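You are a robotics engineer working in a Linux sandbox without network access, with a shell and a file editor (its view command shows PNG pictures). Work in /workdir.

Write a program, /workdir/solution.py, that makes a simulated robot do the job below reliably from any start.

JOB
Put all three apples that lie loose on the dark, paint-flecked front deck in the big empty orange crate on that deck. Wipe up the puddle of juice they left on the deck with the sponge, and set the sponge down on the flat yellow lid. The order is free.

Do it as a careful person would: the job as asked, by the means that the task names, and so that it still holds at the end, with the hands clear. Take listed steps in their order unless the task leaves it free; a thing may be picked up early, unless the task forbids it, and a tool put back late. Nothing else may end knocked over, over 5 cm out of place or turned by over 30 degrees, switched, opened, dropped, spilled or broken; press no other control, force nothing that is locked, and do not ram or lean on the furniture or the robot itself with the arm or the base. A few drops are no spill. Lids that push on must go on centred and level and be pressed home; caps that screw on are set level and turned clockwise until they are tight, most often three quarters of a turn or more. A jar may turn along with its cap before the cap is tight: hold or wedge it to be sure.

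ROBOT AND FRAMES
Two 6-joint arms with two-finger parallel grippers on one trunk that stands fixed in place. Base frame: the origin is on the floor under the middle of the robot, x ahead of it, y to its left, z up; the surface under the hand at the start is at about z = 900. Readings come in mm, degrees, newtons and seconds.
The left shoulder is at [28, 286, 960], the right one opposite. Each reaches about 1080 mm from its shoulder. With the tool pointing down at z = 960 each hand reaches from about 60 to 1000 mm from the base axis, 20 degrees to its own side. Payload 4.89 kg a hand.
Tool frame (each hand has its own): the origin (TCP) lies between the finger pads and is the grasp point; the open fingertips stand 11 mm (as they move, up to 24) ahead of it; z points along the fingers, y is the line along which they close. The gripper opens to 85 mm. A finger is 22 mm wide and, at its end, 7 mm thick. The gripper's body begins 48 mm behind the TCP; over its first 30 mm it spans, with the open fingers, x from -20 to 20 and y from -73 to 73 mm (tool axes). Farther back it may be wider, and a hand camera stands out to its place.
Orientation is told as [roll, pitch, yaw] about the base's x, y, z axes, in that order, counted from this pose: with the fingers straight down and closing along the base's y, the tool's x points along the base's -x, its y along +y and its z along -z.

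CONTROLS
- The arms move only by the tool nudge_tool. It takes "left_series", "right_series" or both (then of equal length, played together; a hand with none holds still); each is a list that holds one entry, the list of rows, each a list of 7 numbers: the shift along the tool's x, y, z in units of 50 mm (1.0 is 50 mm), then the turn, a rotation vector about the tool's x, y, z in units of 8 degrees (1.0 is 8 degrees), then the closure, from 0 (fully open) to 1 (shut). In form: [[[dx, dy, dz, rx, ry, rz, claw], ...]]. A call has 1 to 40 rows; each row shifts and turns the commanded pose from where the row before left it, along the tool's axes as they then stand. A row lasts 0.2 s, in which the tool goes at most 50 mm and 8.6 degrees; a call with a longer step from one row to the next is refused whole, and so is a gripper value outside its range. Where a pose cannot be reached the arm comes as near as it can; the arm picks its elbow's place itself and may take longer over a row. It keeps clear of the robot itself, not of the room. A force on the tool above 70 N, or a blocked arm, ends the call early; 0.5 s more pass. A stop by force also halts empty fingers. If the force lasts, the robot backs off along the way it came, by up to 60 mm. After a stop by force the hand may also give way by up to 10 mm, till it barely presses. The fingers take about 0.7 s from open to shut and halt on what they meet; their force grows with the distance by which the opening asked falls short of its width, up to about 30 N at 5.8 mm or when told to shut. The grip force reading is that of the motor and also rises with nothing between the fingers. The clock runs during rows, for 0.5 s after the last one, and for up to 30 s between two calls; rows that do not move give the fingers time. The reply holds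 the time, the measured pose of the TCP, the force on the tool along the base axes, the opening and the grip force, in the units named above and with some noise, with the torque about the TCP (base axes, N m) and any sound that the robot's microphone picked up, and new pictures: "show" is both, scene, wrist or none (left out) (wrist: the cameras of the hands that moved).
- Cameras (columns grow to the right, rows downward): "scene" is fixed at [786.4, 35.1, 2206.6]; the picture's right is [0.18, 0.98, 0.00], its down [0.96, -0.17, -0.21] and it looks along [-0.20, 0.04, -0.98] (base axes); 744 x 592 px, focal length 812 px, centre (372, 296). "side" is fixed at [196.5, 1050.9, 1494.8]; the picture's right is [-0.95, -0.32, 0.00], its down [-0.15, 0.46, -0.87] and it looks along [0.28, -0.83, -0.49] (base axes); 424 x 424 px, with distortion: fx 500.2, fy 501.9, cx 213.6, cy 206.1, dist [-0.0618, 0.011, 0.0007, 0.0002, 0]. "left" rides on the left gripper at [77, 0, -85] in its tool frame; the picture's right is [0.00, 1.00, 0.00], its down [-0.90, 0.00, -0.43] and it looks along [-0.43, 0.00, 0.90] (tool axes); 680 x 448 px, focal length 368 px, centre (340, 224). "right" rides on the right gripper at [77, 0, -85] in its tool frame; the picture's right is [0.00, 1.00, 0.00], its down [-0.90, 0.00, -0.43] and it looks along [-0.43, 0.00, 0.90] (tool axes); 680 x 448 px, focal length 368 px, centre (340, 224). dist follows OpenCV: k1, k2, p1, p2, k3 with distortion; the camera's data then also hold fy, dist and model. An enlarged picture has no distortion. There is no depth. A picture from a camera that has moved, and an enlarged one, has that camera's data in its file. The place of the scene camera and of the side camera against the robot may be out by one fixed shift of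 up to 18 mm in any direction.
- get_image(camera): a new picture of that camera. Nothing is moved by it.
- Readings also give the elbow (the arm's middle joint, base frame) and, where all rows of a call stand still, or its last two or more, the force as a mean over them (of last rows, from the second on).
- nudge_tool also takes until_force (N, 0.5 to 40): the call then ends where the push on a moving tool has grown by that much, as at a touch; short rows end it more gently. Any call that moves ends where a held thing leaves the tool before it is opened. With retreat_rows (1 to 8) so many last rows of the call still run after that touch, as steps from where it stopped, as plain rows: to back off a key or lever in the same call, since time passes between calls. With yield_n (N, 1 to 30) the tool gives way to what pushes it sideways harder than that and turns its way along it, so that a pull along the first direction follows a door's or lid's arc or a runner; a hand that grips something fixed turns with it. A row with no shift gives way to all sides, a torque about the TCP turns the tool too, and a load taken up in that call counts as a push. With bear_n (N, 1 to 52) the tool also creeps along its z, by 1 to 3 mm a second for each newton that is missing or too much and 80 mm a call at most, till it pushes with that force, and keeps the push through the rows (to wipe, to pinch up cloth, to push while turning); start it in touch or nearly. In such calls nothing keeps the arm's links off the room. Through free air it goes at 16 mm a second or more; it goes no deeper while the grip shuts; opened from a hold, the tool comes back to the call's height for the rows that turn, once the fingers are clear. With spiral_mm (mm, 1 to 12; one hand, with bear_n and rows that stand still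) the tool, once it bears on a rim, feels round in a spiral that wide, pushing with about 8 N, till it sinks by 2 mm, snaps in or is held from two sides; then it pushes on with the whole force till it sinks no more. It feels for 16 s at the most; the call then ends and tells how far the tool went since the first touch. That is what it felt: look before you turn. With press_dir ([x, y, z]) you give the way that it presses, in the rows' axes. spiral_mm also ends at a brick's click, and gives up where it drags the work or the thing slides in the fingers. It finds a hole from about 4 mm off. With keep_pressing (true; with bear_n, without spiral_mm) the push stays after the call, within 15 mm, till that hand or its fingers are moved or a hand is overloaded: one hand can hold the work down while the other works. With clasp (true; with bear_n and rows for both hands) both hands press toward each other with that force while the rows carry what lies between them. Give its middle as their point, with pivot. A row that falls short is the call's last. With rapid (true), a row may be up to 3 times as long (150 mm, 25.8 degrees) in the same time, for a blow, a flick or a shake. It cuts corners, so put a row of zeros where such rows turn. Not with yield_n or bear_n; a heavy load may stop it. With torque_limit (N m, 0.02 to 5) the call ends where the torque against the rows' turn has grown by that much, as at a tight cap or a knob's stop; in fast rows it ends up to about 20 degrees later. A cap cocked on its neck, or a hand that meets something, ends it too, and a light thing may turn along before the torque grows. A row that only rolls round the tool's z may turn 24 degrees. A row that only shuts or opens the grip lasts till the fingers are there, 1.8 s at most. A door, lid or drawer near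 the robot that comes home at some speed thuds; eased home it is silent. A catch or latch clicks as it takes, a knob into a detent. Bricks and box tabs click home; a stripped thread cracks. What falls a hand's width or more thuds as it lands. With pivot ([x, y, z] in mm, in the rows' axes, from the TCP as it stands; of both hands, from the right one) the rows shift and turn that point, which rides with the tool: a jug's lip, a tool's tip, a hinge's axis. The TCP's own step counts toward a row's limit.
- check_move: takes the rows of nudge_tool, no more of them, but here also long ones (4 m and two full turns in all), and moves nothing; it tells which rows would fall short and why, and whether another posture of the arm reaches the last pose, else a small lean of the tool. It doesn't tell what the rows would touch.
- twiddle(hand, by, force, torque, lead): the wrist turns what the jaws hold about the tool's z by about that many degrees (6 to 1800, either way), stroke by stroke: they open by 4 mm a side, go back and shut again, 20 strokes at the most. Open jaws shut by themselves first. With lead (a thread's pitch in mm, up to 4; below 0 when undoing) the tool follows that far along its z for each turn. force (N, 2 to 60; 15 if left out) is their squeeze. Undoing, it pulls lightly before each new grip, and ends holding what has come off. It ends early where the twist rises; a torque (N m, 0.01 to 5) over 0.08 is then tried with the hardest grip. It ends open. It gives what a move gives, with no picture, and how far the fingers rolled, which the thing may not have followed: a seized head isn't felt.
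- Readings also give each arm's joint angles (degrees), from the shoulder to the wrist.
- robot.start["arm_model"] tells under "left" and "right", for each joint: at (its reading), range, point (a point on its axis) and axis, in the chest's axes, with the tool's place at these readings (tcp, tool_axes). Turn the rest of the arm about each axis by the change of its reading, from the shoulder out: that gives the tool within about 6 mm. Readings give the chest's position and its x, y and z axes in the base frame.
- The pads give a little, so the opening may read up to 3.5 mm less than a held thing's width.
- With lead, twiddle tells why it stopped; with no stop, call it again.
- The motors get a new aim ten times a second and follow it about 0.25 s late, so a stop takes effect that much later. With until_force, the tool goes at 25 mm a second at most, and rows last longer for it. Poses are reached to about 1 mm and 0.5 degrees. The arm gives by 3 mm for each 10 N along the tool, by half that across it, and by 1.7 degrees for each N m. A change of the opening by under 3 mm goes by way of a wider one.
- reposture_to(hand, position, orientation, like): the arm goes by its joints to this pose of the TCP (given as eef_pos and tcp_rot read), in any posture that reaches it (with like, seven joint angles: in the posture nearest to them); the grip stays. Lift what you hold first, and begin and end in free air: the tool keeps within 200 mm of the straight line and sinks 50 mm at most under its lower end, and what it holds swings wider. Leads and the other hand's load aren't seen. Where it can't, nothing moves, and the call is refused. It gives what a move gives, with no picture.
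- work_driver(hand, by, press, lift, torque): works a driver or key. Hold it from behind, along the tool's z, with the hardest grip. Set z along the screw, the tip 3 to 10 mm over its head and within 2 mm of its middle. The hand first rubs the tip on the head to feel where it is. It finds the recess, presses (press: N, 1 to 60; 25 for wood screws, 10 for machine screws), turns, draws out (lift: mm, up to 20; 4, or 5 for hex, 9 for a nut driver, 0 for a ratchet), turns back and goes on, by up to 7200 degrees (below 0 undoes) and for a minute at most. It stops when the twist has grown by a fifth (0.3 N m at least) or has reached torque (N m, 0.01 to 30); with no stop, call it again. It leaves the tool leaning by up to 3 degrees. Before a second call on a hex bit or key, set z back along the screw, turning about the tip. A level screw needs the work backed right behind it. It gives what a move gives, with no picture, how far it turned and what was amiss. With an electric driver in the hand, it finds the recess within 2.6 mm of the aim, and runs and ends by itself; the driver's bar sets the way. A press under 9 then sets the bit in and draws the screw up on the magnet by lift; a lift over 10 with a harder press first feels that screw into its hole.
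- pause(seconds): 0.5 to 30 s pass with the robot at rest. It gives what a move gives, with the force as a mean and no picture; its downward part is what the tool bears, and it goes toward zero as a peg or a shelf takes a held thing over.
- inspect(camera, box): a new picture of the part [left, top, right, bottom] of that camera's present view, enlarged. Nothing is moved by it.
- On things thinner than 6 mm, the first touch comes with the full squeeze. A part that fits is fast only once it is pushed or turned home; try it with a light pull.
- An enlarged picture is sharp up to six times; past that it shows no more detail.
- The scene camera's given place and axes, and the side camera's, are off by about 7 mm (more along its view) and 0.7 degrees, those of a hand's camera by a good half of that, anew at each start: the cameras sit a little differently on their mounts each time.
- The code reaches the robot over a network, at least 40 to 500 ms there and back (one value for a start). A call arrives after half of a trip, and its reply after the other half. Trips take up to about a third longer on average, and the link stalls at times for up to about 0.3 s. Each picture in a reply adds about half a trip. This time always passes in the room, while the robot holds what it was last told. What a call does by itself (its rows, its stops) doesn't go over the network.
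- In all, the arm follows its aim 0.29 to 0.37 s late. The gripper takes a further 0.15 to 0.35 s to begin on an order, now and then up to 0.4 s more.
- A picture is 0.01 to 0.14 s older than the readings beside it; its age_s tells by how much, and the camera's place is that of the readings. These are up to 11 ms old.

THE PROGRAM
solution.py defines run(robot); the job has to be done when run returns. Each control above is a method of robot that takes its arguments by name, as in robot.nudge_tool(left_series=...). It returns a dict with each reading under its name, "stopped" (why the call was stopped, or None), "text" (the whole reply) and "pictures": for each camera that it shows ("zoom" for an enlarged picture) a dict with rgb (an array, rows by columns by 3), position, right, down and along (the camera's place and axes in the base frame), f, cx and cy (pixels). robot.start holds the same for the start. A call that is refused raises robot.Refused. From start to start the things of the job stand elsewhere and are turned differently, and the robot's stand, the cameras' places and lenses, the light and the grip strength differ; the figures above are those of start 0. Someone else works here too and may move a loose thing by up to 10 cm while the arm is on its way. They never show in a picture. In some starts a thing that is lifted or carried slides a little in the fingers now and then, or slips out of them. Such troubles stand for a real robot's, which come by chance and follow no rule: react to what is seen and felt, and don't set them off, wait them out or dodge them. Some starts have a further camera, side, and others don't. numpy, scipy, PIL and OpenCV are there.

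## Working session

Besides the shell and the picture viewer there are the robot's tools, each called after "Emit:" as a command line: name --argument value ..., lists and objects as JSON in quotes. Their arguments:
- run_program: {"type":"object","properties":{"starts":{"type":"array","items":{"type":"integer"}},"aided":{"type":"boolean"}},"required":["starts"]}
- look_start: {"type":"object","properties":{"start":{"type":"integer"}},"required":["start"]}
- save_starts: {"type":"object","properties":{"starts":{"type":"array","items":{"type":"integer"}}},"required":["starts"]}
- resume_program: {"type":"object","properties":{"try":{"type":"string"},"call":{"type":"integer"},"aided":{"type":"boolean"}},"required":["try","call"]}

Start 0 reads:
time: 0.0
left_eef_pos: [433.4, 193.0, 1243.0]
left_tcp_rot: [0.0, 0.0, 0.0]
left_wrist_force: [-0.8, 0.3, -0.5]
left_moment: [-0.01, 0.03, -0.01]
left_opening: 85.5
left_grip_force: 0.1
left_joint angles: [13.5, -8.4, 0.0, 82.9, 74.5, 90.0, 13.5]
left_elbow: [0.2, 426.5, 1381.8]
right_eef_pos: [512.8, -282.0, 1229.5]
right_tcp_rot: [0.0, 0.0, 0.0]
right_wrist_force: [-0.8, 0.6, -0.3]
right_moment: [-0.02, -0.01, -0.01]
right_opening: 85.1
right_grip_force: 0.1
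right_joint angles: [0.5, -3.8, 0.0, 80.9, 77.1, 90.0, 0.5]
right_elbow: [32.4, -414.7, 1385.5]
chest position: [0.0, -0.1, 959.9]
chest axes: [[1.0, 0.0, 0.0], [0.0, 1.0, 0.0], [0.0, 0.0, 1.0]]
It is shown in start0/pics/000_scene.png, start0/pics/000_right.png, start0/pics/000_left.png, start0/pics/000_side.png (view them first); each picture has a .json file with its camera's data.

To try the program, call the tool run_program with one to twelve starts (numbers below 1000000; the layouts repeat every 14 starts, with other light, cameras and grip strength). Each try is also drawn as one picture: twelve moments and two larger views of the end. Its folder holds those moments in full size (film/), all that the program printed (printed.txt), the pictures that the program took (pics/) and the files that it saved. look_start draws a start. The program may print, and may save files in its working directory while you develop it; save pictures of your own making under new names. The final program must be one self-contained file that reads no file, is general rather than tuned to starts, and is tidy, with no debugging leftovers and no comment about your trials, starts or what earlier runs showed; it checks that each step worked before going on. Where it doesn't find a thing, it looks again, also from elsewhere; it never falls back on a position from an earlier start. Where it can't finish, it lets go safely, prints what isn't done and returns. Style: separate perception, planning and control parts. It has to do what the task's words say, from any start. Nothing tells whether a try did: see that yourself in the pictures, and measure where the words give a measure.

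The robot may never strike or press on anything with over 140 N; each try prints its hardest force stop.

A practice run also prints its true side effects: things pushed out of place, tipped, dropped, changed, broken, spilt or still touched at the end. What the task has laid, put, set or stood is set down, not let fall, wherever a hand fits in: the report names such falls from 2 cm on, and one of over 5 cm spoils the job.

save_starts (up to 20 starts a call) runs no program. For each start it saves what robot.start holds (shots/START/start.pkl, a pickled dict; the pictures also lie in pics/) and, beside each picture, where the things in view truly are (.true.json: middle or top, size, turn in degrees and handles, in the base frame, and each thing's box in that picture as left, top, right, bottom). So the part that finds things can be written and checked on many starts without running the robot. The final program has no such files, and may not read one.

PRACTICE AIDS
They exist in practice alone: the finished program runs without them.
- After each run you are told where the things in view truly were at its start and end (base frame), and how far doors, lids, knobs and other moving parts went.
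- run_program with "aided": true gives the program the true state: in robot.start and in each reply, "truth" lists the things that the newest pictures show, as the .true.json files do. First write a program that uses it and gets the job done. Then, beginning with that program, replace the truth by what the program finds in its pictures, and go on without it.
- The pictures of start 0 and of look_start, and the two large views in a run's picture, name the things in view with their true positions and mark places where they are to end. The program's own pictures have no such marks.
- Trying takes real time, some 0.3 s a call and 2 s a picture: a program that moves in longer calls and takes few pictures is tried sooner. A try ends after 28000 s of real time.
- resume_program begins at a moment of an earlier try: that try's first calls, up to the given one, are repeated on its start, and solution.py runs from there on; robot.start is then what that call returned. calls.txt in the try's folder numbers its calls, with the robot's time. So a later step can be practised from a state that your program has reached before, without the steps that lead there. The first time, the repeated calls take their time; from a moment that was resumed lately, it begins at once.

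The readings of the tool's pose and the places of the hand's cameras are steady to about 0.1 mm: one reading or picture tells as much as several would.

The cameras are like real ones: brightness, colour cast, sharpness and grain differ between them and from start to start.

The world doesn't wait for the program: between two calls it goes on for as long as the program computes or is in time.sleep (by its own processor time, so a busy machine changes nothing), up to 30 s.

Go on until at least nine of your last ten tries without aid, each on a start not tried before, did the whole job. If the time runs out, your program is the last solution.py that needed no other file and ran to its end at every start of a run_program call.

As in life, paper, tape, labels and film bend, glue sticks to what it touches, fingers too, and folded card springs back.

```bash
cd /workdir; ls -laR . | head -50; cat start0/pics/*.json; nproc; free -g; python3 -c "import numpy, scipy, cv2, PIL; print(numpy.__version__, scipy.__version__, cv2.__version__, PIL.__version__)"; python3 --version
```

```text
.:
total 16
drwxr-xr-x  4 agent agent 4096 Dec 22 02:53 .
drwxr-xr-x 22 root  root  4096 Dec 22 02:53 ..
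drwxr-xr-x  2 agent agent 4096 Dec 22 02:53 pics
drwxr-xr-x  3 agent agent 4096 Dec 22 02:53 start0

./pics:
total 8
drwxr-xr-x 2 agent agent 4096 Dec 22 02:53 .
drwxr-xr-x 4 agent agent 4096 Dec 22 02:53 ..

./start0:
total 12
drwxr-xr-x 3 agent agent 4096 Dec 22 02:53 .
drwxr-xr-x 4 agent agent 4096 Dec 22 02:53 ..
drwxr-xr-x 2 agent agent 4096 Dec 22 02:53 pics

./start0/pics:
total 1904
drwxr-xr-x 2 agent agent   4096 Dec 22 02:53 .
drwxr-xr-x 3 agent agent   4096 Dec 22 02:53 ..
-rw-r--r-- 1 agent agent    194 Jan  1  1970 000_left.json
-rw-r--r-- 1 agent agent 436876 Jan  1  1970 000_left.png
-rw-r--r-- 1 agent agent    194 Jan  1  1970 000_right.json
-rw-r--r-- 1 agent agent 456235 Jan  1  1970 000_right.png
-rw-r--r-- 1 agent agent    193 Jan  1  1970 000_scene.json
-rw-r--r-- 1 agent agent 717929 Jan  1  1970 000_scene.png
-rw-r--r-- 1 agent agent    273 Jan  1  1970 000_side.json
-rw-r--r-- 1 agent agent 303853 Jan  1  1970 000_side.png
{"position": [355.7, 192.4, 1326.4], "right": [-0.0005, 1.0, -0.0009], "down": [0.9034, 0.0009, 0.4289], "along": [0.4289, -0.0006, -0.9034], "f": 367.9, "cx": 340.0, "cy": 224.0, "age_s": 0.11}{"position": [435.9, -282.0, 1314.0], "right": [-0.0005, 1.0, -0.0008], "down": [0.9033, 0.0008, 0.429], "along": [0.429, -0.0005, -0.9033], "f": 367.9, "cx": 340.0, "cy": 224.0, "age_s": 0.112}{"position": [786.4, 35.1, 2206.6], "right": [0.1772, 0.9842, 0.0], "down": [0.9631, -0.1735, -0.2056], "along": [-0.2023, 0.0364, -0.9786], "f": 812.5, "cx": 372.0, "cy": 296.0, "age_s": 0.13}{"position": [196.5, 1050.9, 1494.8], "right": [-0.9482, -0.3176, 0.0], "down": [-0.1542, 0.4603, -0.8743], "along": [0.2777, -0.829, -0.4854], "f": 500.2, "cx": 213.6, "cy": 206.1, "fy": 501.9, "dist": [-0.0618, 0.011, 0.0007, 0.0002, 0], "model": "radial",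 "age_s": 0.12}2
               total        used        free      shared  buff/cache   available
Mem:               3           0           3           0           0           3
Swap:              0           0           0
2.3.5 1.16.1 4.12.0 12.3.0
Python 3.13.15
```

View /workdir/start0/pics/000_scene.png

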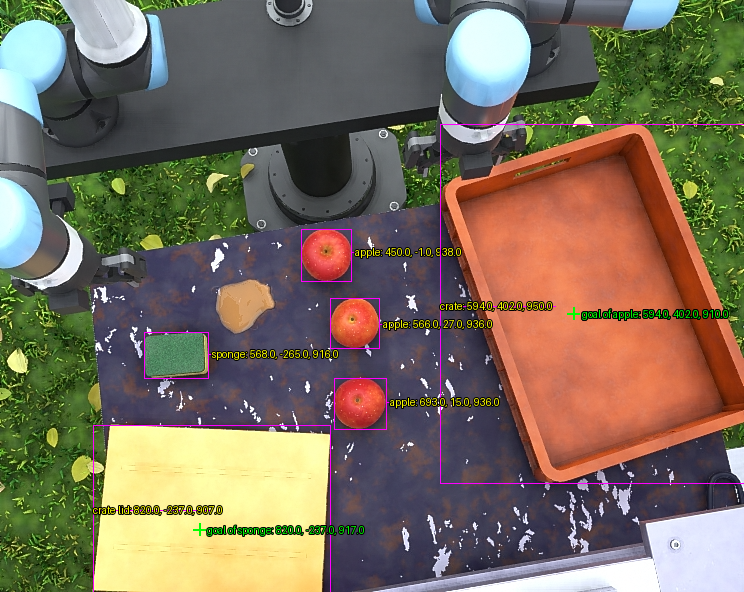

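View /workdir/start0/pics/000_right.png

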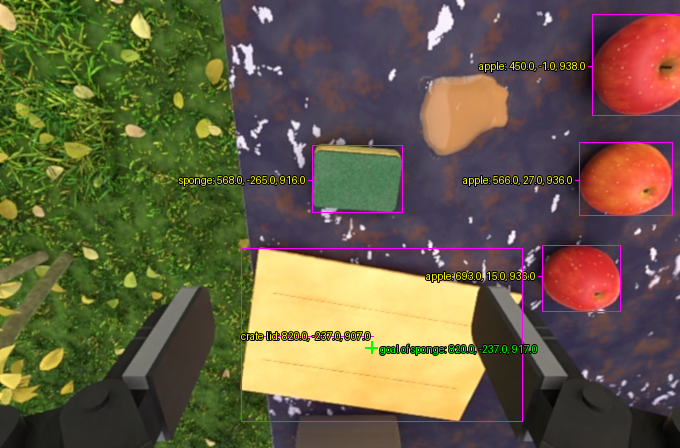

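View /workdir/start0/pics/000_left.png

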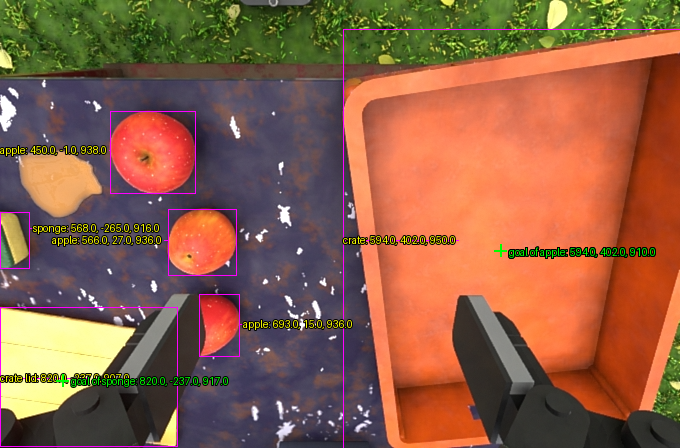

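View /workdir/start0/pics/000_side.png

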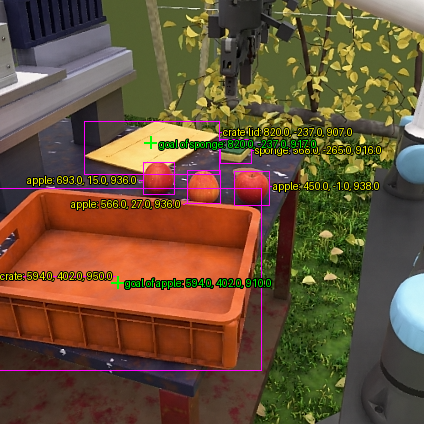

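Emit:
save_starts --starts '[0,1,2,3,4,5,6,7,8,9,10,11,12,13,14,15,16,17,18,19]'

```text
shots/0: start.pkl, pics/000_scene.true.json, pics/000_right.true.json, pics/000_left.true.json, pics/000_side.true.json
shots/1: start.pkl, pics/000_scene.true.json, pics/000_right.true.json, pics/000_left.true.json, pics/000_side.true.json
shots/2: start.pkl, pics/000_scene.true.json, pics/000_right.true.json, pics/000_left.true.json, pics/000_side.true.json
shots/3: start.pkl, pics/000_scene.true.json, pics/000_right.true.json, pics/000_left.true.json, pics/000_side.true.json
shots/4: start.pkl, pics/000_scene.true.json, pics/000_right.true.json, pics/000_left.true.json, pics/000_side.true.json
shots/5: start.pkl, pics/000_scene.true.json, pics/000_right.true.json, pics/000_left.true.json, pics/000_side.true.json
shots/6: start.pkl, pics/000_scene.true.json, pics/000_right.true.json, pics/000_left.true.json, pics/000_side.true.json
shots/7: start.pkl, pics/000_scene.true.json, pics/000_right.true.json, pics/000_left.true.json, pics/000_side.true.json
shots/8: start.pkl, pics/000_scene.true.json, pics/000_right.true.json, pics/000_left.true.json, pics/000_side.true.json
shots/9: start.pkl, pics/000_scene.true.json, pics/000_right.true.json, pics/000_left.true.json, pics/000_side.true.json
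shots/10: start.pkl, pics/000_scene.true.json, pics/000_right.true.json, pics/000_left.true.json, pics/000_side.true.json
shots/11: start.pkl, pics/000_scene.true.json, pics/000_right.true.json, pics/000_left.true.json, pics/000_side.true.json
shots/12: start.pkl, pics/000_scene.true.json, pics/000_right.true.json, pics/000_left.true.json, pics/000_side.true.json
shots/13: start.pkl, pics/000_scene.true.json, pics/000_right.true.json, pics/000_left.true.json, pics/000_side.true.json
shots/14: start.pkl, pics/000_scene.true.json, pics/000_right.true.json, pics/000_left.true.json, pics/000_side.true.json
shots/15: start.pkl, pics/000_scene.true.json, pics/000_right.true.json, pics/000_left.true.json, pics/000_side.true.json
shots/16: start.pkl, pics/000_scene.true.json, pics/000_right.true.json, pics/000_left.true.json, pics/000_side.true.json
shots/17: start.pkl, pics/000_scene.true.json, pics/000_right.true.json, pics/000_left.true.json, pics/000_side.true.json
shots/18: start.pkl, pics/000_scene.true.json, pics/000_right.true.json, pics/000_left.true.json, pics/000_side.true.json
shots/19: start.pkl, pics/000_scene.true.json, pics/000_right.true.json, pics/000_left.true.json, pics/000_side.true.json
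```

```bash
cd /workdir; ls shots/0 shots/0/pics; cat shots/0/pics/000_scene.true.json; echo; python3 -c "
import pickle
d=pickle.load(open('shots/0/start.pkl','rb'))
for k,v in d.items():
    if k=='pictures':
        for c,p in v.items():
            print(c,{a:(b.shape if a=='rgb' else b) for a,b in p.items()})
    else: print(repr(k),repr(v))
"
```

```text
shots/0:
pics
start.pkl

shots/0/pics:
000_left.json
000_left.png
000_left.true.json
000_right.json
000_right.png
000_right.true.json
000_scene.json
000_scene.png
000_scene.true.json
000_side.json
000_side.png
000_side.true.json
{"time_s": 0.0, "things": [{"name": "apple", "centre": [450.0, -1.0, 938.0], "size": [78.0, 84.0, 76.0], "yaw": 90.0, "tilt": 0, "foot_top_z": [900.0, 976.0], "box": [301, 229, 351, 281]}, {"name": "crate", "centre": [594.0, 402.0, 950.0], "size": [490.0, 345.0, 100.0], "yaw": -171.0, "tilt": 0, "foot_top_z": [900.0, 1000.0], "box": [440, 124, 744, 483]}, {"name": "apple", "centre": [566.0, 27.0, 936.0], "size": [76.0, 78.0, 74.0], "yaw": -166.0, "tilt": 4, "foot_top_z": [896.0, 976.0], "box": [330, 298, 379, 348]}, {"name": "apple", "centre": [693.0, 15.0, 936.0], "size": [77.0, 82.0, 74.0], "yaw": 175.0, "tilt": 4, "foot_top_z": [895.0, 976.0], "box": [334, 378, 386, 429]}, {"name": "sponge", "centre": [568.0, -265.0, 916.0], "corners": [[535.0, -307.0, 903.0], [594.0, -312.0, 917.0], [601.0, -223.0, 929.0], [542.0, -218.0, 917.0]], "top_z": 932.0, "box": [144, 332, 208, 378]}, {"name": "crate lid", "centre": [820.0, -237.0, 907.0], "size": [352.0, 252.0, 14.0], "yaw": 78.0, "tilt": 0, "foot_top_z": [900.0, 914.0], "box": [93, 425, 330, 592]}]}
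'stopped' None
'text' 'time: 0.0\nleft_eef_pos: [433.4, 193.0, 1243.0]\nleft_tcp_rot: [0.0, 0.0, 0.0]\nleft_wrist_force: [-0.8, 0.3, -0.5]\nleft_moment: [-0.01, 0.03, -0.01]\nleft_opening: 85.5\nleft_grip_force: 0.1\nleft_joint angles: [13.5, -8.4, 0.0, 82.9, 74.5, 90.0, 13.5]\nleft_elbow: [0.2, 426.5, 1381.8]\nright_eef_pos: [512.8, -282.0, 1229.5]\nright_tcp_rot: [0.0, 0.0, 0.0]\nright_wrist_force: [-0.8, 0.6, -0.3]\nright_moment: [-0.02, -0.01, -0.01]\nright_opening: 85.1\nright_grip_force: 0.1\nright_joint angles: [0.5, -3.8, 0.0, 80.9, 77.1, 90.0, 0.5]\nright_elbow: [32.4, -414.7, 1385.5]\nchest position: [0.0, -0.1, 959.9]\nchest axes: [[1.0, 0.0, 0.0], [0.0, 1.0, 0.0], [0.0, 0.0, 1.0]]'
'time' 0.0
'left_eef_pos' [433.4, 193.0, 1243.0]
'left_tcp_rot' [0.0, 0.0, 0.0]
'left_wrist_force' [-0.8, 0.3, -0.5]
'left_moment' [-0.01, 0.03, -0.01]
'left_opening' 85.5
'left_grip_force' 0.1
'left_joint angles' [13.5, -8.4, 0.0, 82.9, 74.5, 90.0, 13.5]
'left_elbow' [0.2, 426.5, 1381.8]
'right_eef_pos' [512.8, -282.0, 1229.5]
'right_tcp_rot' [0.0, 0.0, 0.0]
'right_wrist_force' [-0.8, 0.6, -0.3]
'right_moment' [-0.02, -0.01, -0.01]
'right_opening' 85.1
'right_grip_force' 0.1
'right_joint angles' [0.5, -3.8, 0.0, 80.9, 77.1, 90.0, 0.5]
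'right_elbow' [32.4, -414.7, 1385.5]
'chest position' [0.0, -0.1, 959.9]
'chest axes' [[1.0, 0.0, 0.0], [0.0, 1.0, 0.0], [0.0, 0.0, 1.0]]
scene {'position': array([ 786.4,   35.1, 2206.6]), 'right': array([0.1772, 0.9842, 0.    ]), 'down': array([ 0.9631, -0.1735, -0.2056]), 'along': array([-0.2023,  0.0364, -0.9786]), 'f': 812.5, 'cx': 372.0, 'cy': 296.0, 'age_s': 0.13, 'rgb': (592, 744, 3)}
right {'position': array([ 435.9, -282. , 1314. ]), 'right': array([-5.e-04,  1.e+00, -8.e-04]), 'down': array([9.033e-01, 8.000e-04, 4.290e-01]), 'along': array([ 4.290e-01, -5.000e-04, -9.033e-01]), 'f': 367.9, 'cx': 340.0, 'cy': 224.0, 'age_s': 0.112, 'rgb': (448, 680, 3)}
left {'position': array([ 355.7,  192.4, 1326.4]), 'right': array([-5.e-04,  1.e+00, -9.e-04]), 'down': array([9.034e-01, 9.000e-04, 4.289e-01]), 'along': array([ 4.289e-01, -6.000e-04, -9.034e-01]), 'f': 367.9, 'cx': 340.0, 'cy': 224.0, 'age_s': 0.11, 'rgb': (448, 680, 3)}
side {'position': array([ 196.5, 1050.9, 1494.8]), 'right': array([-0.9482, -0.3176,  0.    ]), 'down': array([-0.1542,  0.4603, -0.8743]), 'along': array([ 0.2777, -0.829 , -0.4854]), 'f': 500.2, 'cx': 213.6, 'cy': 206.1, 'fy': 501.9, 'dist': array([-0.0618,  0.011 ,  0.0007,  0.0002,  0.    ]), 'model': 'radial', 'age_s': 0.12, 'rgb': (424, 424, 3)}
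'arm_model' {'left': {'at': [13.46, -8.38, 0.0, 82.93, 74.54, 90.0, 13.46], 'range': [[-170.0, 170.0], [-95.0, 112.0], [0.0, 0.0], [2.0, 164.0], [-66.0, 273.0], [-170.0, 170.0], [-175.0, 175.0]], 'point': [[60.0, 420.0, 0.0], [27.9, 285.8, 0.0], [27.9, 285.8, 0.0], [-1.9, 427.6, 420.5], [365.6, 339.7, 524.9], [336.0, 216.2, 524.9], [433.3, 192.9, 424.9]], 'axis': [[0.0, 0.0, -1.0], [0.2327, 0.9725, 0.0], [0.0, 0.0, 0.0], [0.2327, 0.9725, 0.0], [-0.2327, -0.9725, 0.0], [0.9725, -0.2327, 0.0], [0.0, 0.0, 1.0]], 'slides': [False, False, False, False, False, False, False], 'tcp': [433.3, 192.9, 282.9], 'tool_axes': [[-1.0, 0.0, 0.0], [0.0, 1.0, 0.0], [0.0, 0.0, -1.0]]}, 'right': {'at': [0.51, -3.8, 0.0, 80.9, 77.1, 90.0, 0.51], 'range': [[-170.0, 170.0], [-95.0, 112.0], [0.0, 0.0], [2.0, 164.0], [-66.0, 273.0], [-170.0, 170.0], [-175.0, 175.0]], 'point': [[60.0, -420.0, 0.0], [58.8, -282.0, 0.0], [58.8, -282.0, 0.0], [31.8, -413.3, 424.1], [413.9, -409.9, 511.5], [412.8, -282.9, 511.5], [512.8, -282.0, 411.5]], 'axis': [[0.0, 0.0, 1.0], [-0.0088, 1.0, 0.0], [0.0, 0.0, 0.0], [-0.0088, 1.0, 0.0], [0.0088, -1.0, 0.0], [-1.0, -0.0088, 0.0], [0.0, 0.0, -1.0]], 'slides': [False, False, False, False, False, False, False], 'tcp': [512.8, -282.0, 269.5], 'tool_axes': [[-1.0, 0.0, 0.0], [0.0, 1.0, 0.0], [0.0, 0.0, -1.0]]}}
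```

```bash
cd /workdir; mkdir -p dev; cat > dev/mont.py <<'E'
import pickle,sys,numpy as np,cv2
def mont(starts,cam,out,cols=3,scale=1.0):
    ims=[]
    for s in starts:
        d=pickle.load(open(f'shots/{s}/start.pkl','rb'))
        if cam not in d['pictures']: continue
        im=np.ascontiguousarray(d['pictures'][cam]['rgb'][:,:,::-1])
        im=cv2.resize(im,None,fx=scale,fy=scale,interpolation=cv2.INTER_AREA)
        cv2.putText(im,str(s),(5,25),0,0.9,(255,255,255),2)
        ims.append(im)
    h=max(i.shape[0] for i in ims);w=max(i.shape[1] for i in ims)
    rows=(len(ims)+cols-1)//cols
    M=np.zeros((rows*h,cols*w,3),np.uint8)
    for k,i in enumerate(ims):
        M[k//cols*h:k//cols*h+i.shape[0],k%cols*w:k%cols*w+i.shape[1]]=i
    cv2.imwrite(out,M)
if __name__=='__main__':
    mont(range(1,7),'scene','dev/m1.png',3,0.85)
    mont(range(7,13),'scene','dev/m2.png',3,0.85)
    mont(range(13,19),'scene','dev/m3.png',3,0.85)
E
python3 dev/mont.py
```

```text
(no output)
```

View /workdir/dev/m1.png

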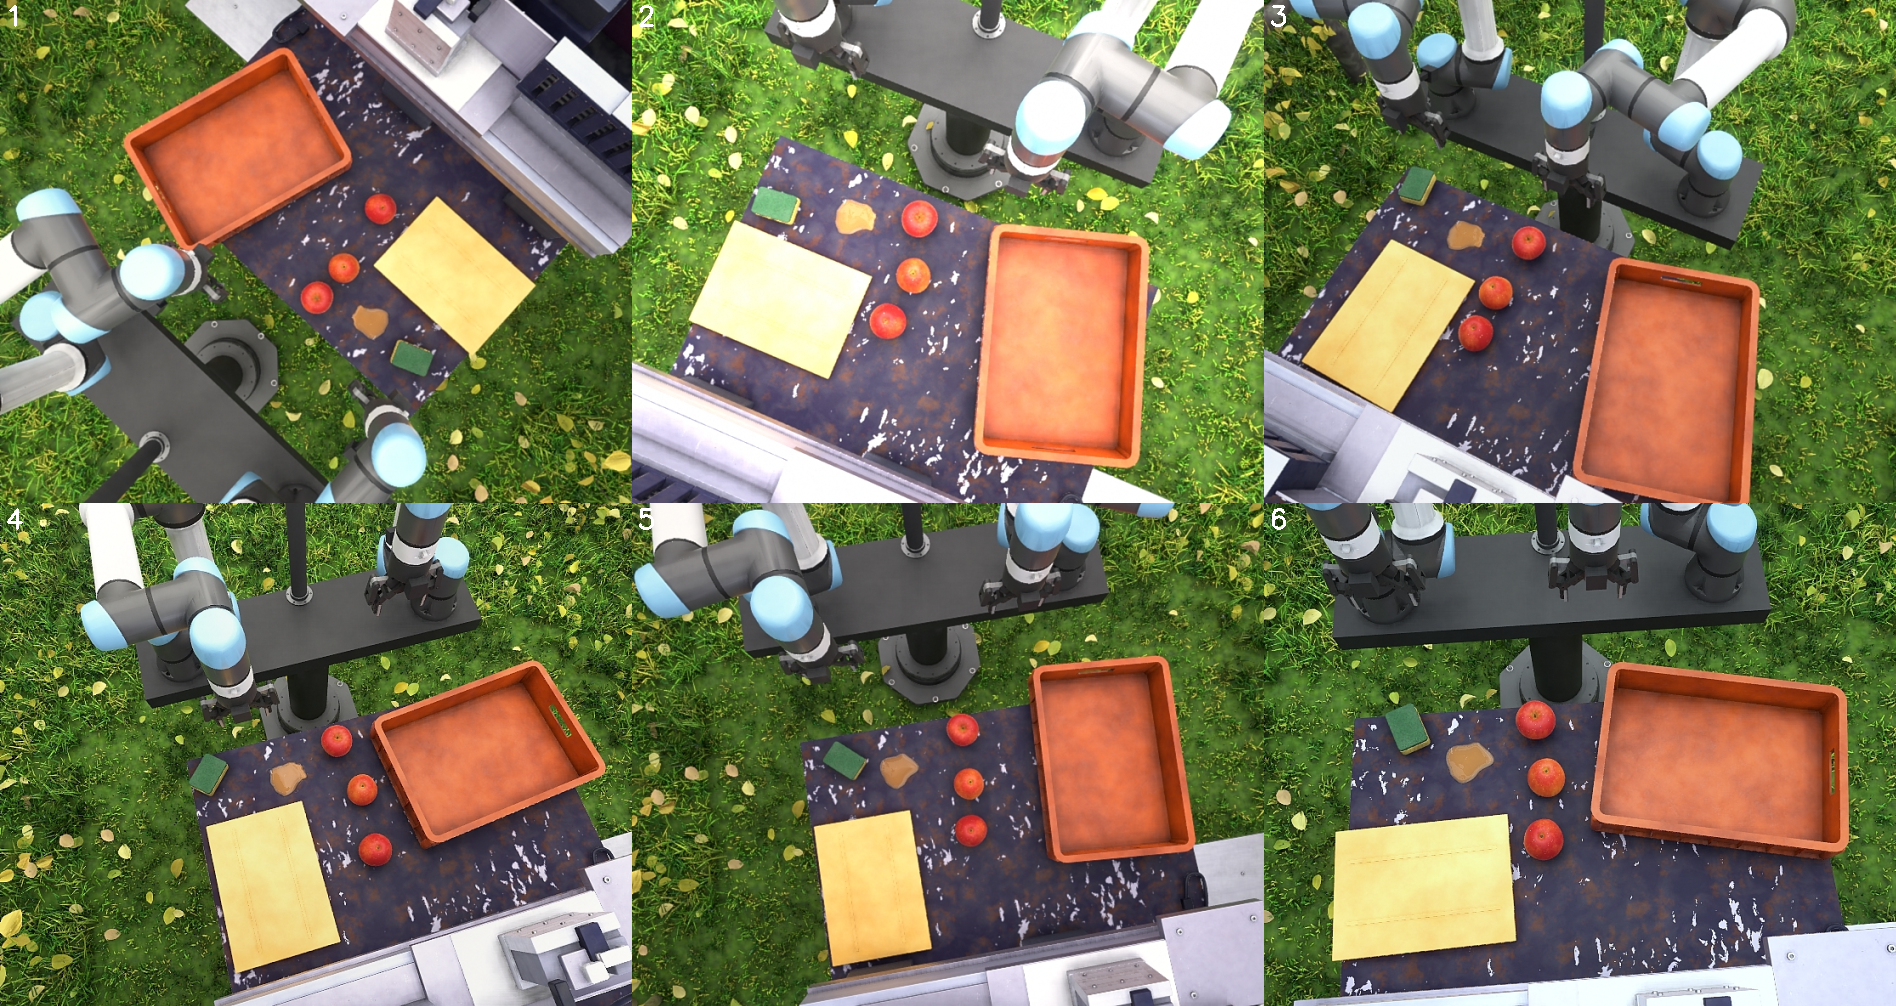

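View /workdir/dev/m2.png

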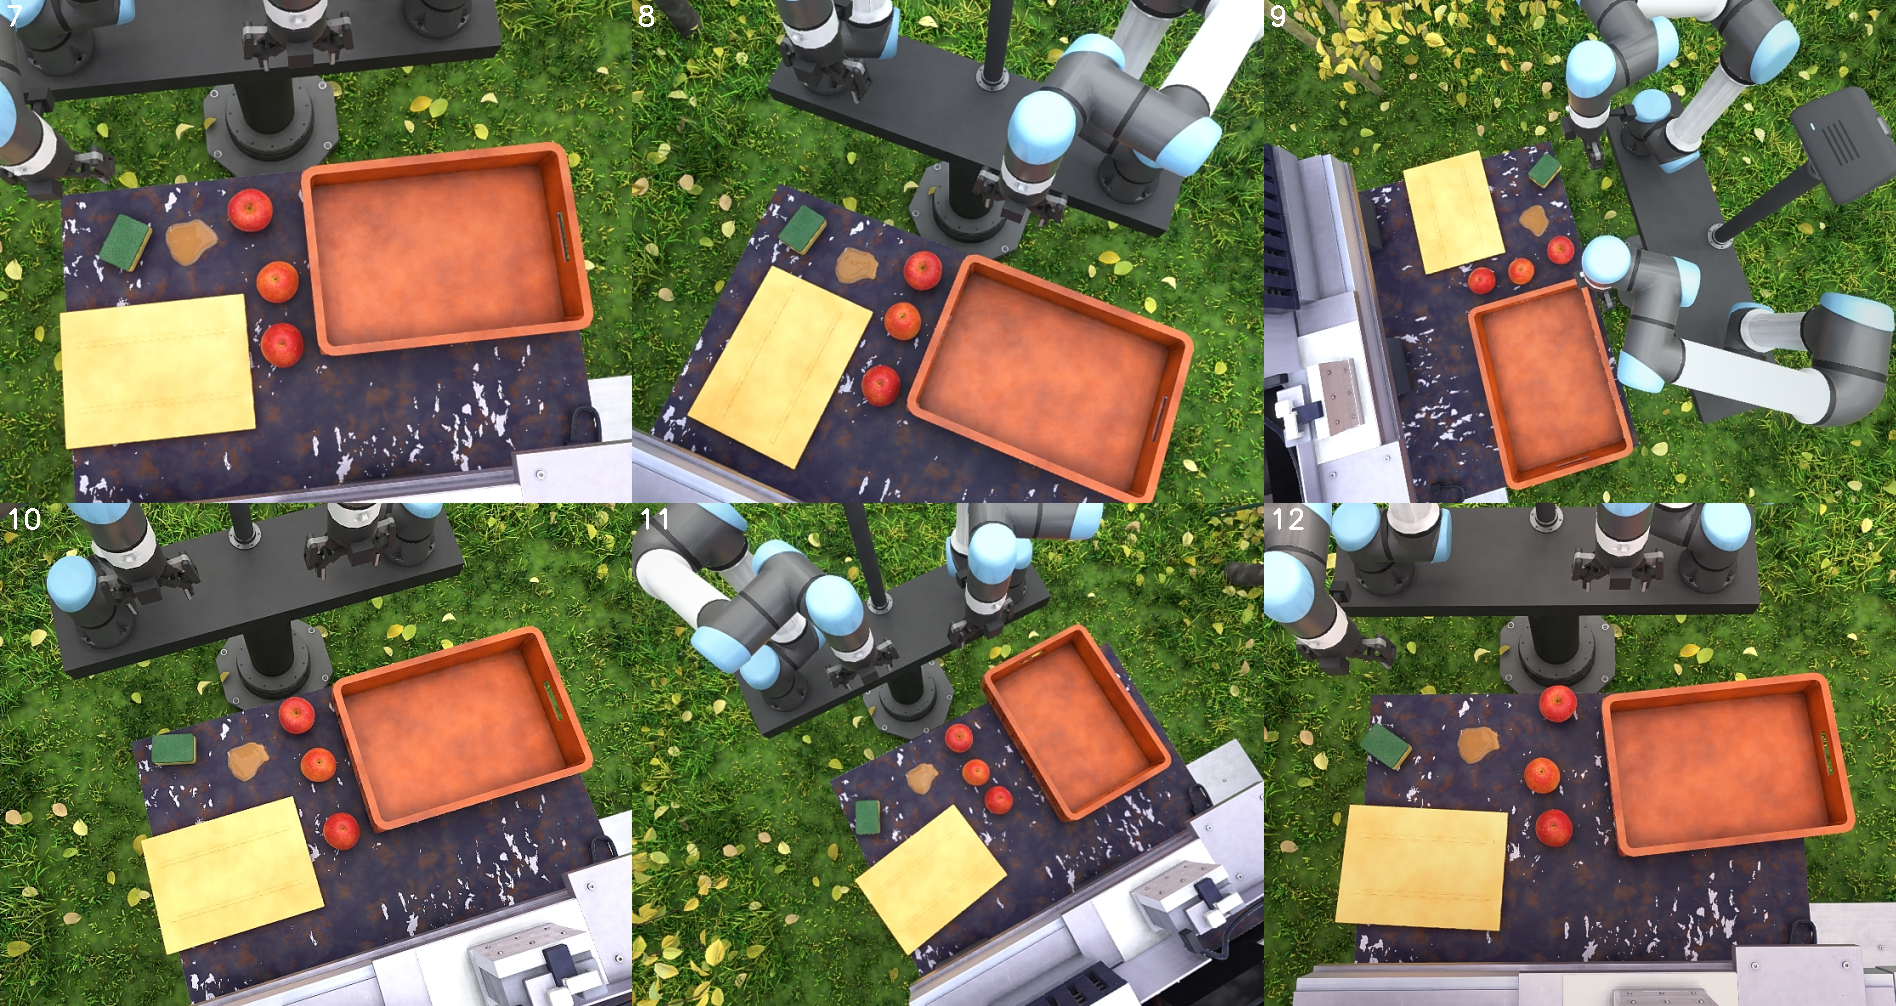

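View /workdir/dev/m3.png

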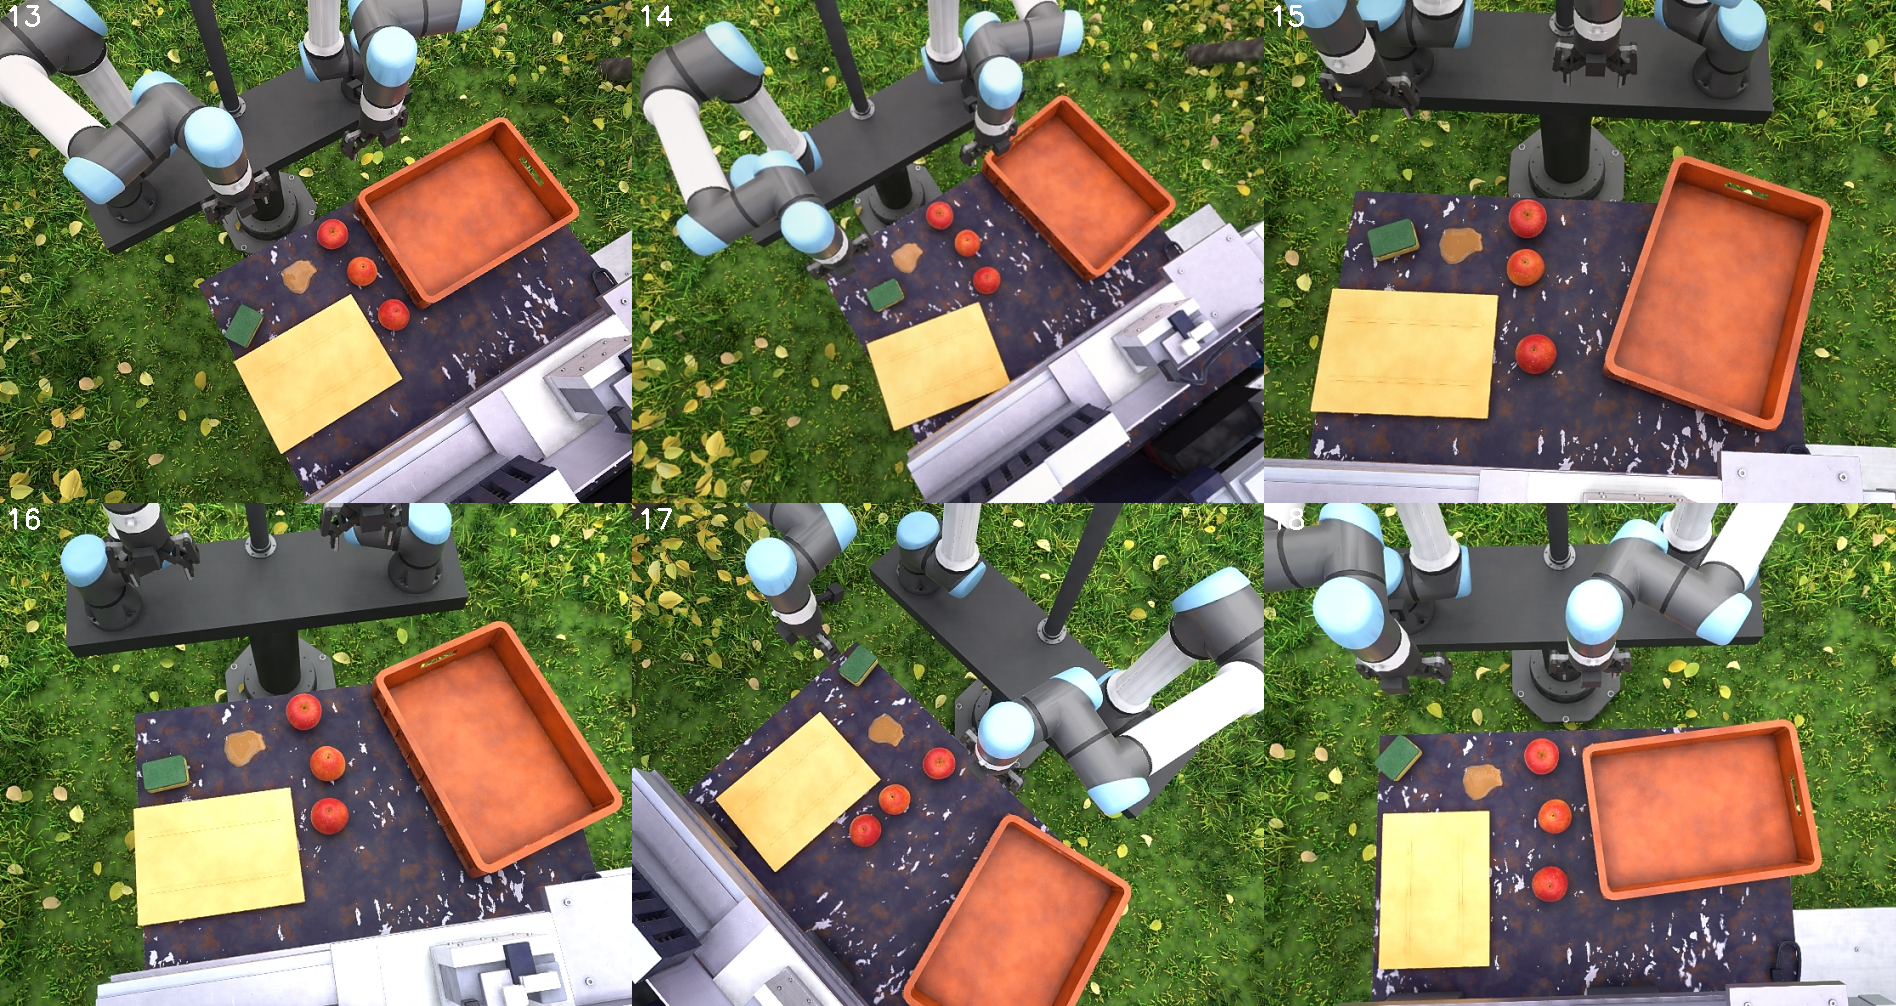

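```bash
cd /workdir; python3 -c "
import json,pickle,numpy as np
for s in range(20):
    d=pickle.load(open(f'shots/{s}/start.pkl','rb'))
    t=json.load(open(f'shots/{s}/pics/000_scene.true.json'))['things']
    print(s,'L',d['left_eef_pos'],'R',d['right_eef_pos'],'chest',d['chest position'],list(d['pictures']), d['pictures']['scene']['position'], d['pictures']['scene']['f'], d['pictures']['scene']['rgb'].shape)
    for x in sorted(t,key=lambda x:x['name']):
        if x['name']=='sponge' and 'corners' in x:
            c=np.array(x['corners']); e=c[2]-c[1]
            print('   ',x['name'],x['centre'],round(np.linalg.norm(c[1]-c[0])),round(np.linalg.norm(c[2]-c[1])),round(np.degrees(np.arctan2(e[1],e[0]))),x['top_z'])
        else: print('   ',x['name'],*[x.get(k) for k in ['centre','size','yaw','tilt']])
" | sed 's/\.0//g' | head -105
```

```text
0 L [433.4, 193, 1243] R [512.8, -282, 1229.5] chest [0, -0.1, 959.9] ['scene', 'right', 'left', 'side'] [ 786.4   35.1 2206.6] 812.5 (592, 744, 3)
    apple [450, -1, 938] [78, 84, 76] 90 0
    apple [566, 27, 936] [76, 78, 74] -166 4
    apple [693, 15, 936] [77, 82, 74] 175 4
    crate [594, 402, 950] [490, 345, 100] -171 0
    crate lid [820, -237, 907] [352, 252, 14] 78 0
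    sponge [568, -265, 916] 61 90 86 932
1 L [447.1, 158.3, 1252.4] R [488.3, -275.1, 1215] chest [0.2, 0, 959.9] ['scene', 'right', 'left', 'side'] [ 612.2  -28.2 2189. ] 561.3 (592, 744, 3)
    apple [550, -51, 938] [78, 84, 76] 90 0
    apple [654, -48, 936] [76, 78, 74] -2 4
    apple [837, -15, 936] [77, 82, 74] -174 4
    crate [690, 353, 950] [490, 345, 100] -18 0
    crate lid [840, -280, 907] [352, 252, 14] 90 0
    sponge [601, -341, 916] 90 59 22 932
2 L [420.9, 219, 1280] R [355.4, -155.5, 1284.5] chest [0.1, -0.1, 960] ['scene', 'right', 'left', 'side'] [ 679.3  198.7 2186.3] 634.7 (592, 744, 3)
    apple [500, 49, 938] [78, 84, 76] 90 0
    apple [624, 86, 936] [76, 78, 74] 91 4
    apple [745, 73, 936] [77, 82, 74] 169 4
    crate [639, 446, 950] [490, 345, 100] -163 0
    crate lid [790, -180, 907] [352, 252, 14] 90 0
    sponge [595, -279, 916] 90 66 5 932
3 L [440.3, 176.8, 1216.5] R [446.5, -159.4, 1225.6] chest [-0, 0.1, 960] ['scene', 'right', 'left', 'side'] [ 923.8  411.4 2111. ] 617 (592, 744, 3)
    apple [466, 73, 938] [78, 84, 76] 79 0
    apple [612, 56, 936] [76, 78, 74] -160 4
    apple [719, 60, 936] [77, 82, 74] 90 4
    crate [634, 505, 950] [490, 345, 100] 14 0
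    crate lid [771, -143, 907] [352, 252, 14] 178 0
    sponge [427, -283, 916] 61 91 8 932
4 L [374.8, 100.3, 1301.1] R [497.7, -257.8, 1229.7] chest [-0.1, -0, 959.9] ['scene', 'right', 'left', 'side'] [ 924.6 -226.8 2099.6] 548.9 (592, 744, 3)
    apple [500, -51, 938] [78, 84, 76] 90 0
    apple [642, -23, 936] [76, 78, 74] -167 4
    apple [794, -37, 936] [77, 82, 74] -15 4
    crate [632, 304, 950] [490, 345, 100] 96 0
    crate lid [799, -305, 907] [352, 252, 14] 0 0
    sponge [491, -396, 916] 90 61 49 932
5 L [355, 157.3, 1279.7] R [419.5, -221.5, 1263.1] chest [0.1, 0.1, 960.1] ['scene', 'right', 'left', 'side'] [ 752.9  -34.4 2186.2] 562.1 (592, 744, 3)
    apple [528, 34, 938] [78, 84, 76] -51 0
    apple [667, 27, 936] [76, 78, 74] 49 4
    apple [788, 11, 936] [77, 82, 74] 180 4
    crate [665, 384, 950] [490, 345, 100] -5 0
    crate lid [885, -263, 907] [352, 252, 14] 0 0
    sponge [553, -284, 916] 60 90 48 932
6 L [380.9, 74.1, 1247.4] R [391.7, -266.8, 1280.1] chest [-0.1, -0, 960.1] ['scene', 'right', 'left', 'side'] [ 982.    13.  2138.6] 719.9 (592, 744, 3)
    apple [484, -50, 938] [78, 84, 76] 156 0
    apple [606, -35, 936] [76, 78, 74] 63 4
    apple [736, -46, 936] [77, 82, 74] -110 4
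    crate [601, 319, 950] [490, 345, 100] -101 0
    crate lid [806, -291, 907] [352, 252, 14] 92 0
    sponge [472, -327, 916] 61 90 21 932
7 L [377.3, 90.8, 1286.2] R [498.9, -255.3, 1225] chest [-0, 0.1, 959.8] ['scene', 'right', 'left', 'side'] [ 767.6   70.3 2147.8] 751.1 (592, 744, 3)
    apple [510, -24, 938] [78, 84, 76] 5 0
    apple [650, 13, 936] [76, 78, 74] 163 4
    apple [769, 10, 936] [77, 82, 74] 90 4
    crate [625, 322, 950] [490, 345, 100] 90 0
    crate lid [790, -230, 907] [352, 252, 14] 90 0
    sponge [543, -271, 916] 91 62 60 932
8 L [431.6, 196.8, 1253.4] R [350.7, -165.6, 1291.3] chest [0.1, 0.1, 960] ['scene', 'right', 'left', 'side'] [ 802.5  210.3 2139.6] 674.9 (592, 744, 3)
    apple [514, 52, 938] [78, 84, 76] -100 0
    apple [627, 50, 936] [76, 78, 74] 90 4
    apple [769, 60, 936] [77, 82, 74] 90 4
    crate [625, 372, 950] [490, 345, 100] 90 0
    crate lid [801, -154, 907] [352, 252, 14] 177 0
    sponge [519, -241, 916] 90 60 79 932
9 L [380.8, 73.9, 1237.6] R [324.7, -212.1, 1313] chest [0, -0, 959.9] ['scene', 'right', 'left', 'side'] [ 455.   167.4 2167.2] 488.1 (592, 744, 3)
    apple [446, -75, 938] [78, 84, 76] -6 0
    apple [578, -50, 936] [76, 78, 74] 90 4
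    apple [701, -55, 936] [77, 82, 74] 91 4
    crate [575, 272, 950] [490, 345, 100] 90 0
    crate lid [739, -299, 907] [352, 252, 14] -90 0
    sponge [425, -345, 916] 66 90 35 932
10 L [366.5, 127.1, 1307.6] R [338.7, -189.5, 1307.7] chest [0.1, -0.2, 959.9] ['scene', 'right', 'left', 'side'] [ 831.   -73.1 2135.1] 635.7 (592, 744, 3)
    apple [491, -12, 938] [78, 84, 76] -67 0
    apple [612, 5, 936] [76, 78, 74] -59 4
    apple [769, 10, 936] [77, 82, 74] 90 4
    crate [625, 322, 950] [490, 345, 100] 90 0
    crate lid [787, -247, 907] [352, 252, 14] -90 0
    sponge [481, -303, 916] 62 90 76 932
11 L [374.7, 101.7, 1280.9] R [354.3, -158, 1297.8] chest [0.1, -0, 960] ['scene', 'right', 'left', 'side'] [ 730.5 -177.8 2145.5] 491.5 (592, 744, 3)
    apple [500, -1, 938] [78, 84, 76] 90 0
    apple [612, -1, 936] [76, 78, 74] -85 4
    apple [714, 18, 936] [77, 82, 74] 99 4
    crate [611, 317, 950] [490, 345, 100] 2 0
    crate lid [817, -254, 907] [352, 252, 14] -80 0
    sponge [582, -341, 916] 90 66 66 932
12 L [359, 146.7, 1289.8] R [477.1, -294.2, 1242.7] chest [0.1, -0, 960] ['scene', 'right', 'left', 'side'] [ 828.4   90.2 2208.4] 685.1 (592, 744, 3)
    apple [469, 36, 938] [78, 84, 76] -156 0
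    apple [627, 0, 936] [76, 78, 74] 90 4
    apple [745, 26, 936] [77, 82, 74] 117 4
    crate [613, 391, 950] [490, 345, 100] -84 0
    crate lid [824, -258, 907] [352, 252, 14] 87 0
    sponge [558, -352, 916] 60 91 55 932
13 L [450.2, 148.9, 1230] R [447.8, -155.7, 1243] chest [-0, -0.1, 960] ['scene', 'right', 'left', 'side'] [ 821.6 -189.5 2086.9] 522.9 (592, 744, 3)
    apple [503, 32, 938] [78, 84, 76] 4 0
    apple [627, 50, 936] [76, 78, 74] 90 4
    apple [769, 60, 936] [77, 82, 74] 90 4
    crate [625, 372, 950] [490, 345, 100] 90 0
    crate lid [790, -180, 907] [352, 252, 14] 90 0
    sponge [598, -290, 916] 91 62 34 932
14 L [454.5, 136.2, 1223.8] R [512.7, -282, 1229.6] chest [-0, 0, 959.8] ['scene', 'right', 'left', 'side'] [ 789.1 -192.4 2171.1] 487.5 (592, 744, 3)
    apple [450, -1, 938] [78, 84, 76] 90 0
    apple [566, 27, 936] [76, 78, 74] -166 4
    apple [693, 15, 936] [77, 82, 74] 175 4
    crate [594, 402, 950] [490, 345, 100] -171 0
    crate lid [820, -237, 907] [352, 252, 14] 78 0
    sponge [568, -265, 916] 61 90 86 932
```

```bash
cd /workdir; cat > dev/base.py <<'E'
import numpy as np, pickle, cv2
from scipy.spatial.transform import Rotation as Rot
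DOWN=np.diag([-1.,1.,-1.])
def rot(yaw,pitch=0,roll=0): return Rot.from_euler('xyz',[roll,pitch,yaw],degrees=True).as_matrix()@DOWN
LOG=[]
class Arm:
    def __init__(s,robot,hand):
        s.r=robot;s.h=hand;s.last=robot.start;s.claw=0.0
    @property
    def p(s): return np.array(s.last[s.h+'_eef_pos'],float)
    @property
    def R(s): return Rot.from_euler('xyz',s.last[s.h+'_tcp_rot'],degrees=True).as_matrix()@DOWN
    @property
    def yaw(s): return s.last[s.h+'_tcp_rot'][2]
    def rep(s,tag=''):
        l=s.last;h=s.h
        print(tag,'t',l['time'],l[h+'_eef_pos'],l[h+'_tcp_rot'],'F',l[h+'_wrist_force'],'M',l[h+'_moment'],'open',l[h+'_opening'],'grip',l[h+'_grip_force'],'stop',l['stopped'])
    def send(s,rows,tag='',**kw):
        s.last=s.r.nudge_tool(**{s.h+'_series':[[list(map(float,r)) for r in rows]]},**kw)
        s.rep(tag); return s.last
    def rows(s,way,step=40):
        p,R=s.p,s.R; out=[]; y0=s.yaw
        for q,yaw in way:
            q=np.array(q,float); n=int(max(1,np.ceil(np.linalg.norm(q-p)/step),np.ceil(abs(yaw-y0)/8)))
            p0=p
            for k in range(1,n+1):
                pk=p0+(q-p0)*k/n; Rk=rot(y0+(yaw-y0)*k/n)
                out.append([*(R.T@(pk-p)/50),*(Rot.from_matrix(R.T@Rk).as_rotvec(degrees=True)/8),s.claw])
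                p,R=pk,Rk
            y0=yaw
        return out
    def go(s,q,yaw=None,step=40,tag='go',**kw):
        yaw=s.yaw if yaw is None else yaw
        print('  ->',np.round(q,1),round(yaw,1))
        return s.send(s.rows([(q,yaw)],step),tag,**kw)
    def grip(s,c):
        s.claw=c; return s.send([[0,0,0,0,0,0,c]]*2,'grip')
    def pic(s,name,cam=None,box=None):
        r=s.r.get_image(camera=cam or s.h) if box is None else s.r.inspect(camera=cam or s.h,box=box)
        pickle.dump(dict(reply=dict(r),last={k:v for k,v in s.last.items() if k!='pictures'}),open(name+'.pkl','wb'))
        return r
E
cat > dev/e1.py <<'E'
def run(robot):
    L=Arm(robot,'left');R=Arm(robot,'right')
    T=robot.start['truth']; print(T)
    if isinstance(T,dict): T=T['things']
    ap=[t for t in T if t['name']=='apple']
    crate=[t for t in T if t['name']=='crate'][0]
    sp=[t for t in T if t['name']=='sponge'][0]
    a=ap[0]; c=np.array(a['centre'])
    for i,(yaw,z) in enumerate([(0,1130),(70,1130),(-70,1130),(0,1030)]):
        off=rot(yaw)@np.array([-77,0,0])
        L.go([c[0]+off[0]*.5+60*(z>1100),c[1]+off[1]*.5,z],yaw)
        r=L.pic(f'cal{i}')
    print(r.keys(), r['text'])
    r=L.pic('zoom',box=[200,100,480,380]); print({k:v for k,v in r['pictures']['zoom'].items() if k!='rgb'},r['pictures']['zoom']['rgb'].shape)
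    for k,a in enumerate(ap):
        c=np.array(a['centre']); yaw=(a['yaw']-90+90)%180-90
        L.go([c[0],c[1],1060],yaw)
        L.go([c[0],c[1],995],yaw)
        L.go([c[0],c[1],995],yaw)
        L.pic(f'pre{k}')
        L.go([c[0],c[1],c[2]+2],yaw,step=10,until_force=8)
        print(L.last['text'])
        L.pic(f'at{k}')
        L.grip(1)
        L.go([c[0],c[1],1065],yaw,step=25)
        L.last=robot.pause(seconds=0.5);L.rep('pause')
        L.pic(f'up{k}')
        g=np.array(crate['centre'])+[110*(k-1),0,0]
        L.go([g[0],g[1],1065],0)
        L.go([g[0],g[1],970],0)
        L.go([g[0],g[1],930],0,step=4,until_force=3)
        L.last=robot.pause(seconds=0.5);L.rep('pause')
        L.grip(0)
        L.go([g[0],g[1],1065],0,step=25)
        L.pic(f'put{k}')
    L.go([400,350,1250],0)
    L.pic('scene1','scene')
    c=np.array(sp['centre']);yaw=86
    R.go([c[0],c[1],1050],yaw);R.pic('sp0')
    R.go([c[0],c[1],925],yaw,step=20)
    R.pic('sp1')
    for cl in (0.25,0.3,0.35,0.4,0.5):
        R.grip(cl)
    R.pic('sp2')
    R.go([c[0],c[1],980],yaw,step=20)
    R.pic('sp3');R.pic('sp3s','side');R.pic('sp3c','scene')
E
cat dev/base.py dev/e1.py > solution.py
```

```text
(no output)
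```

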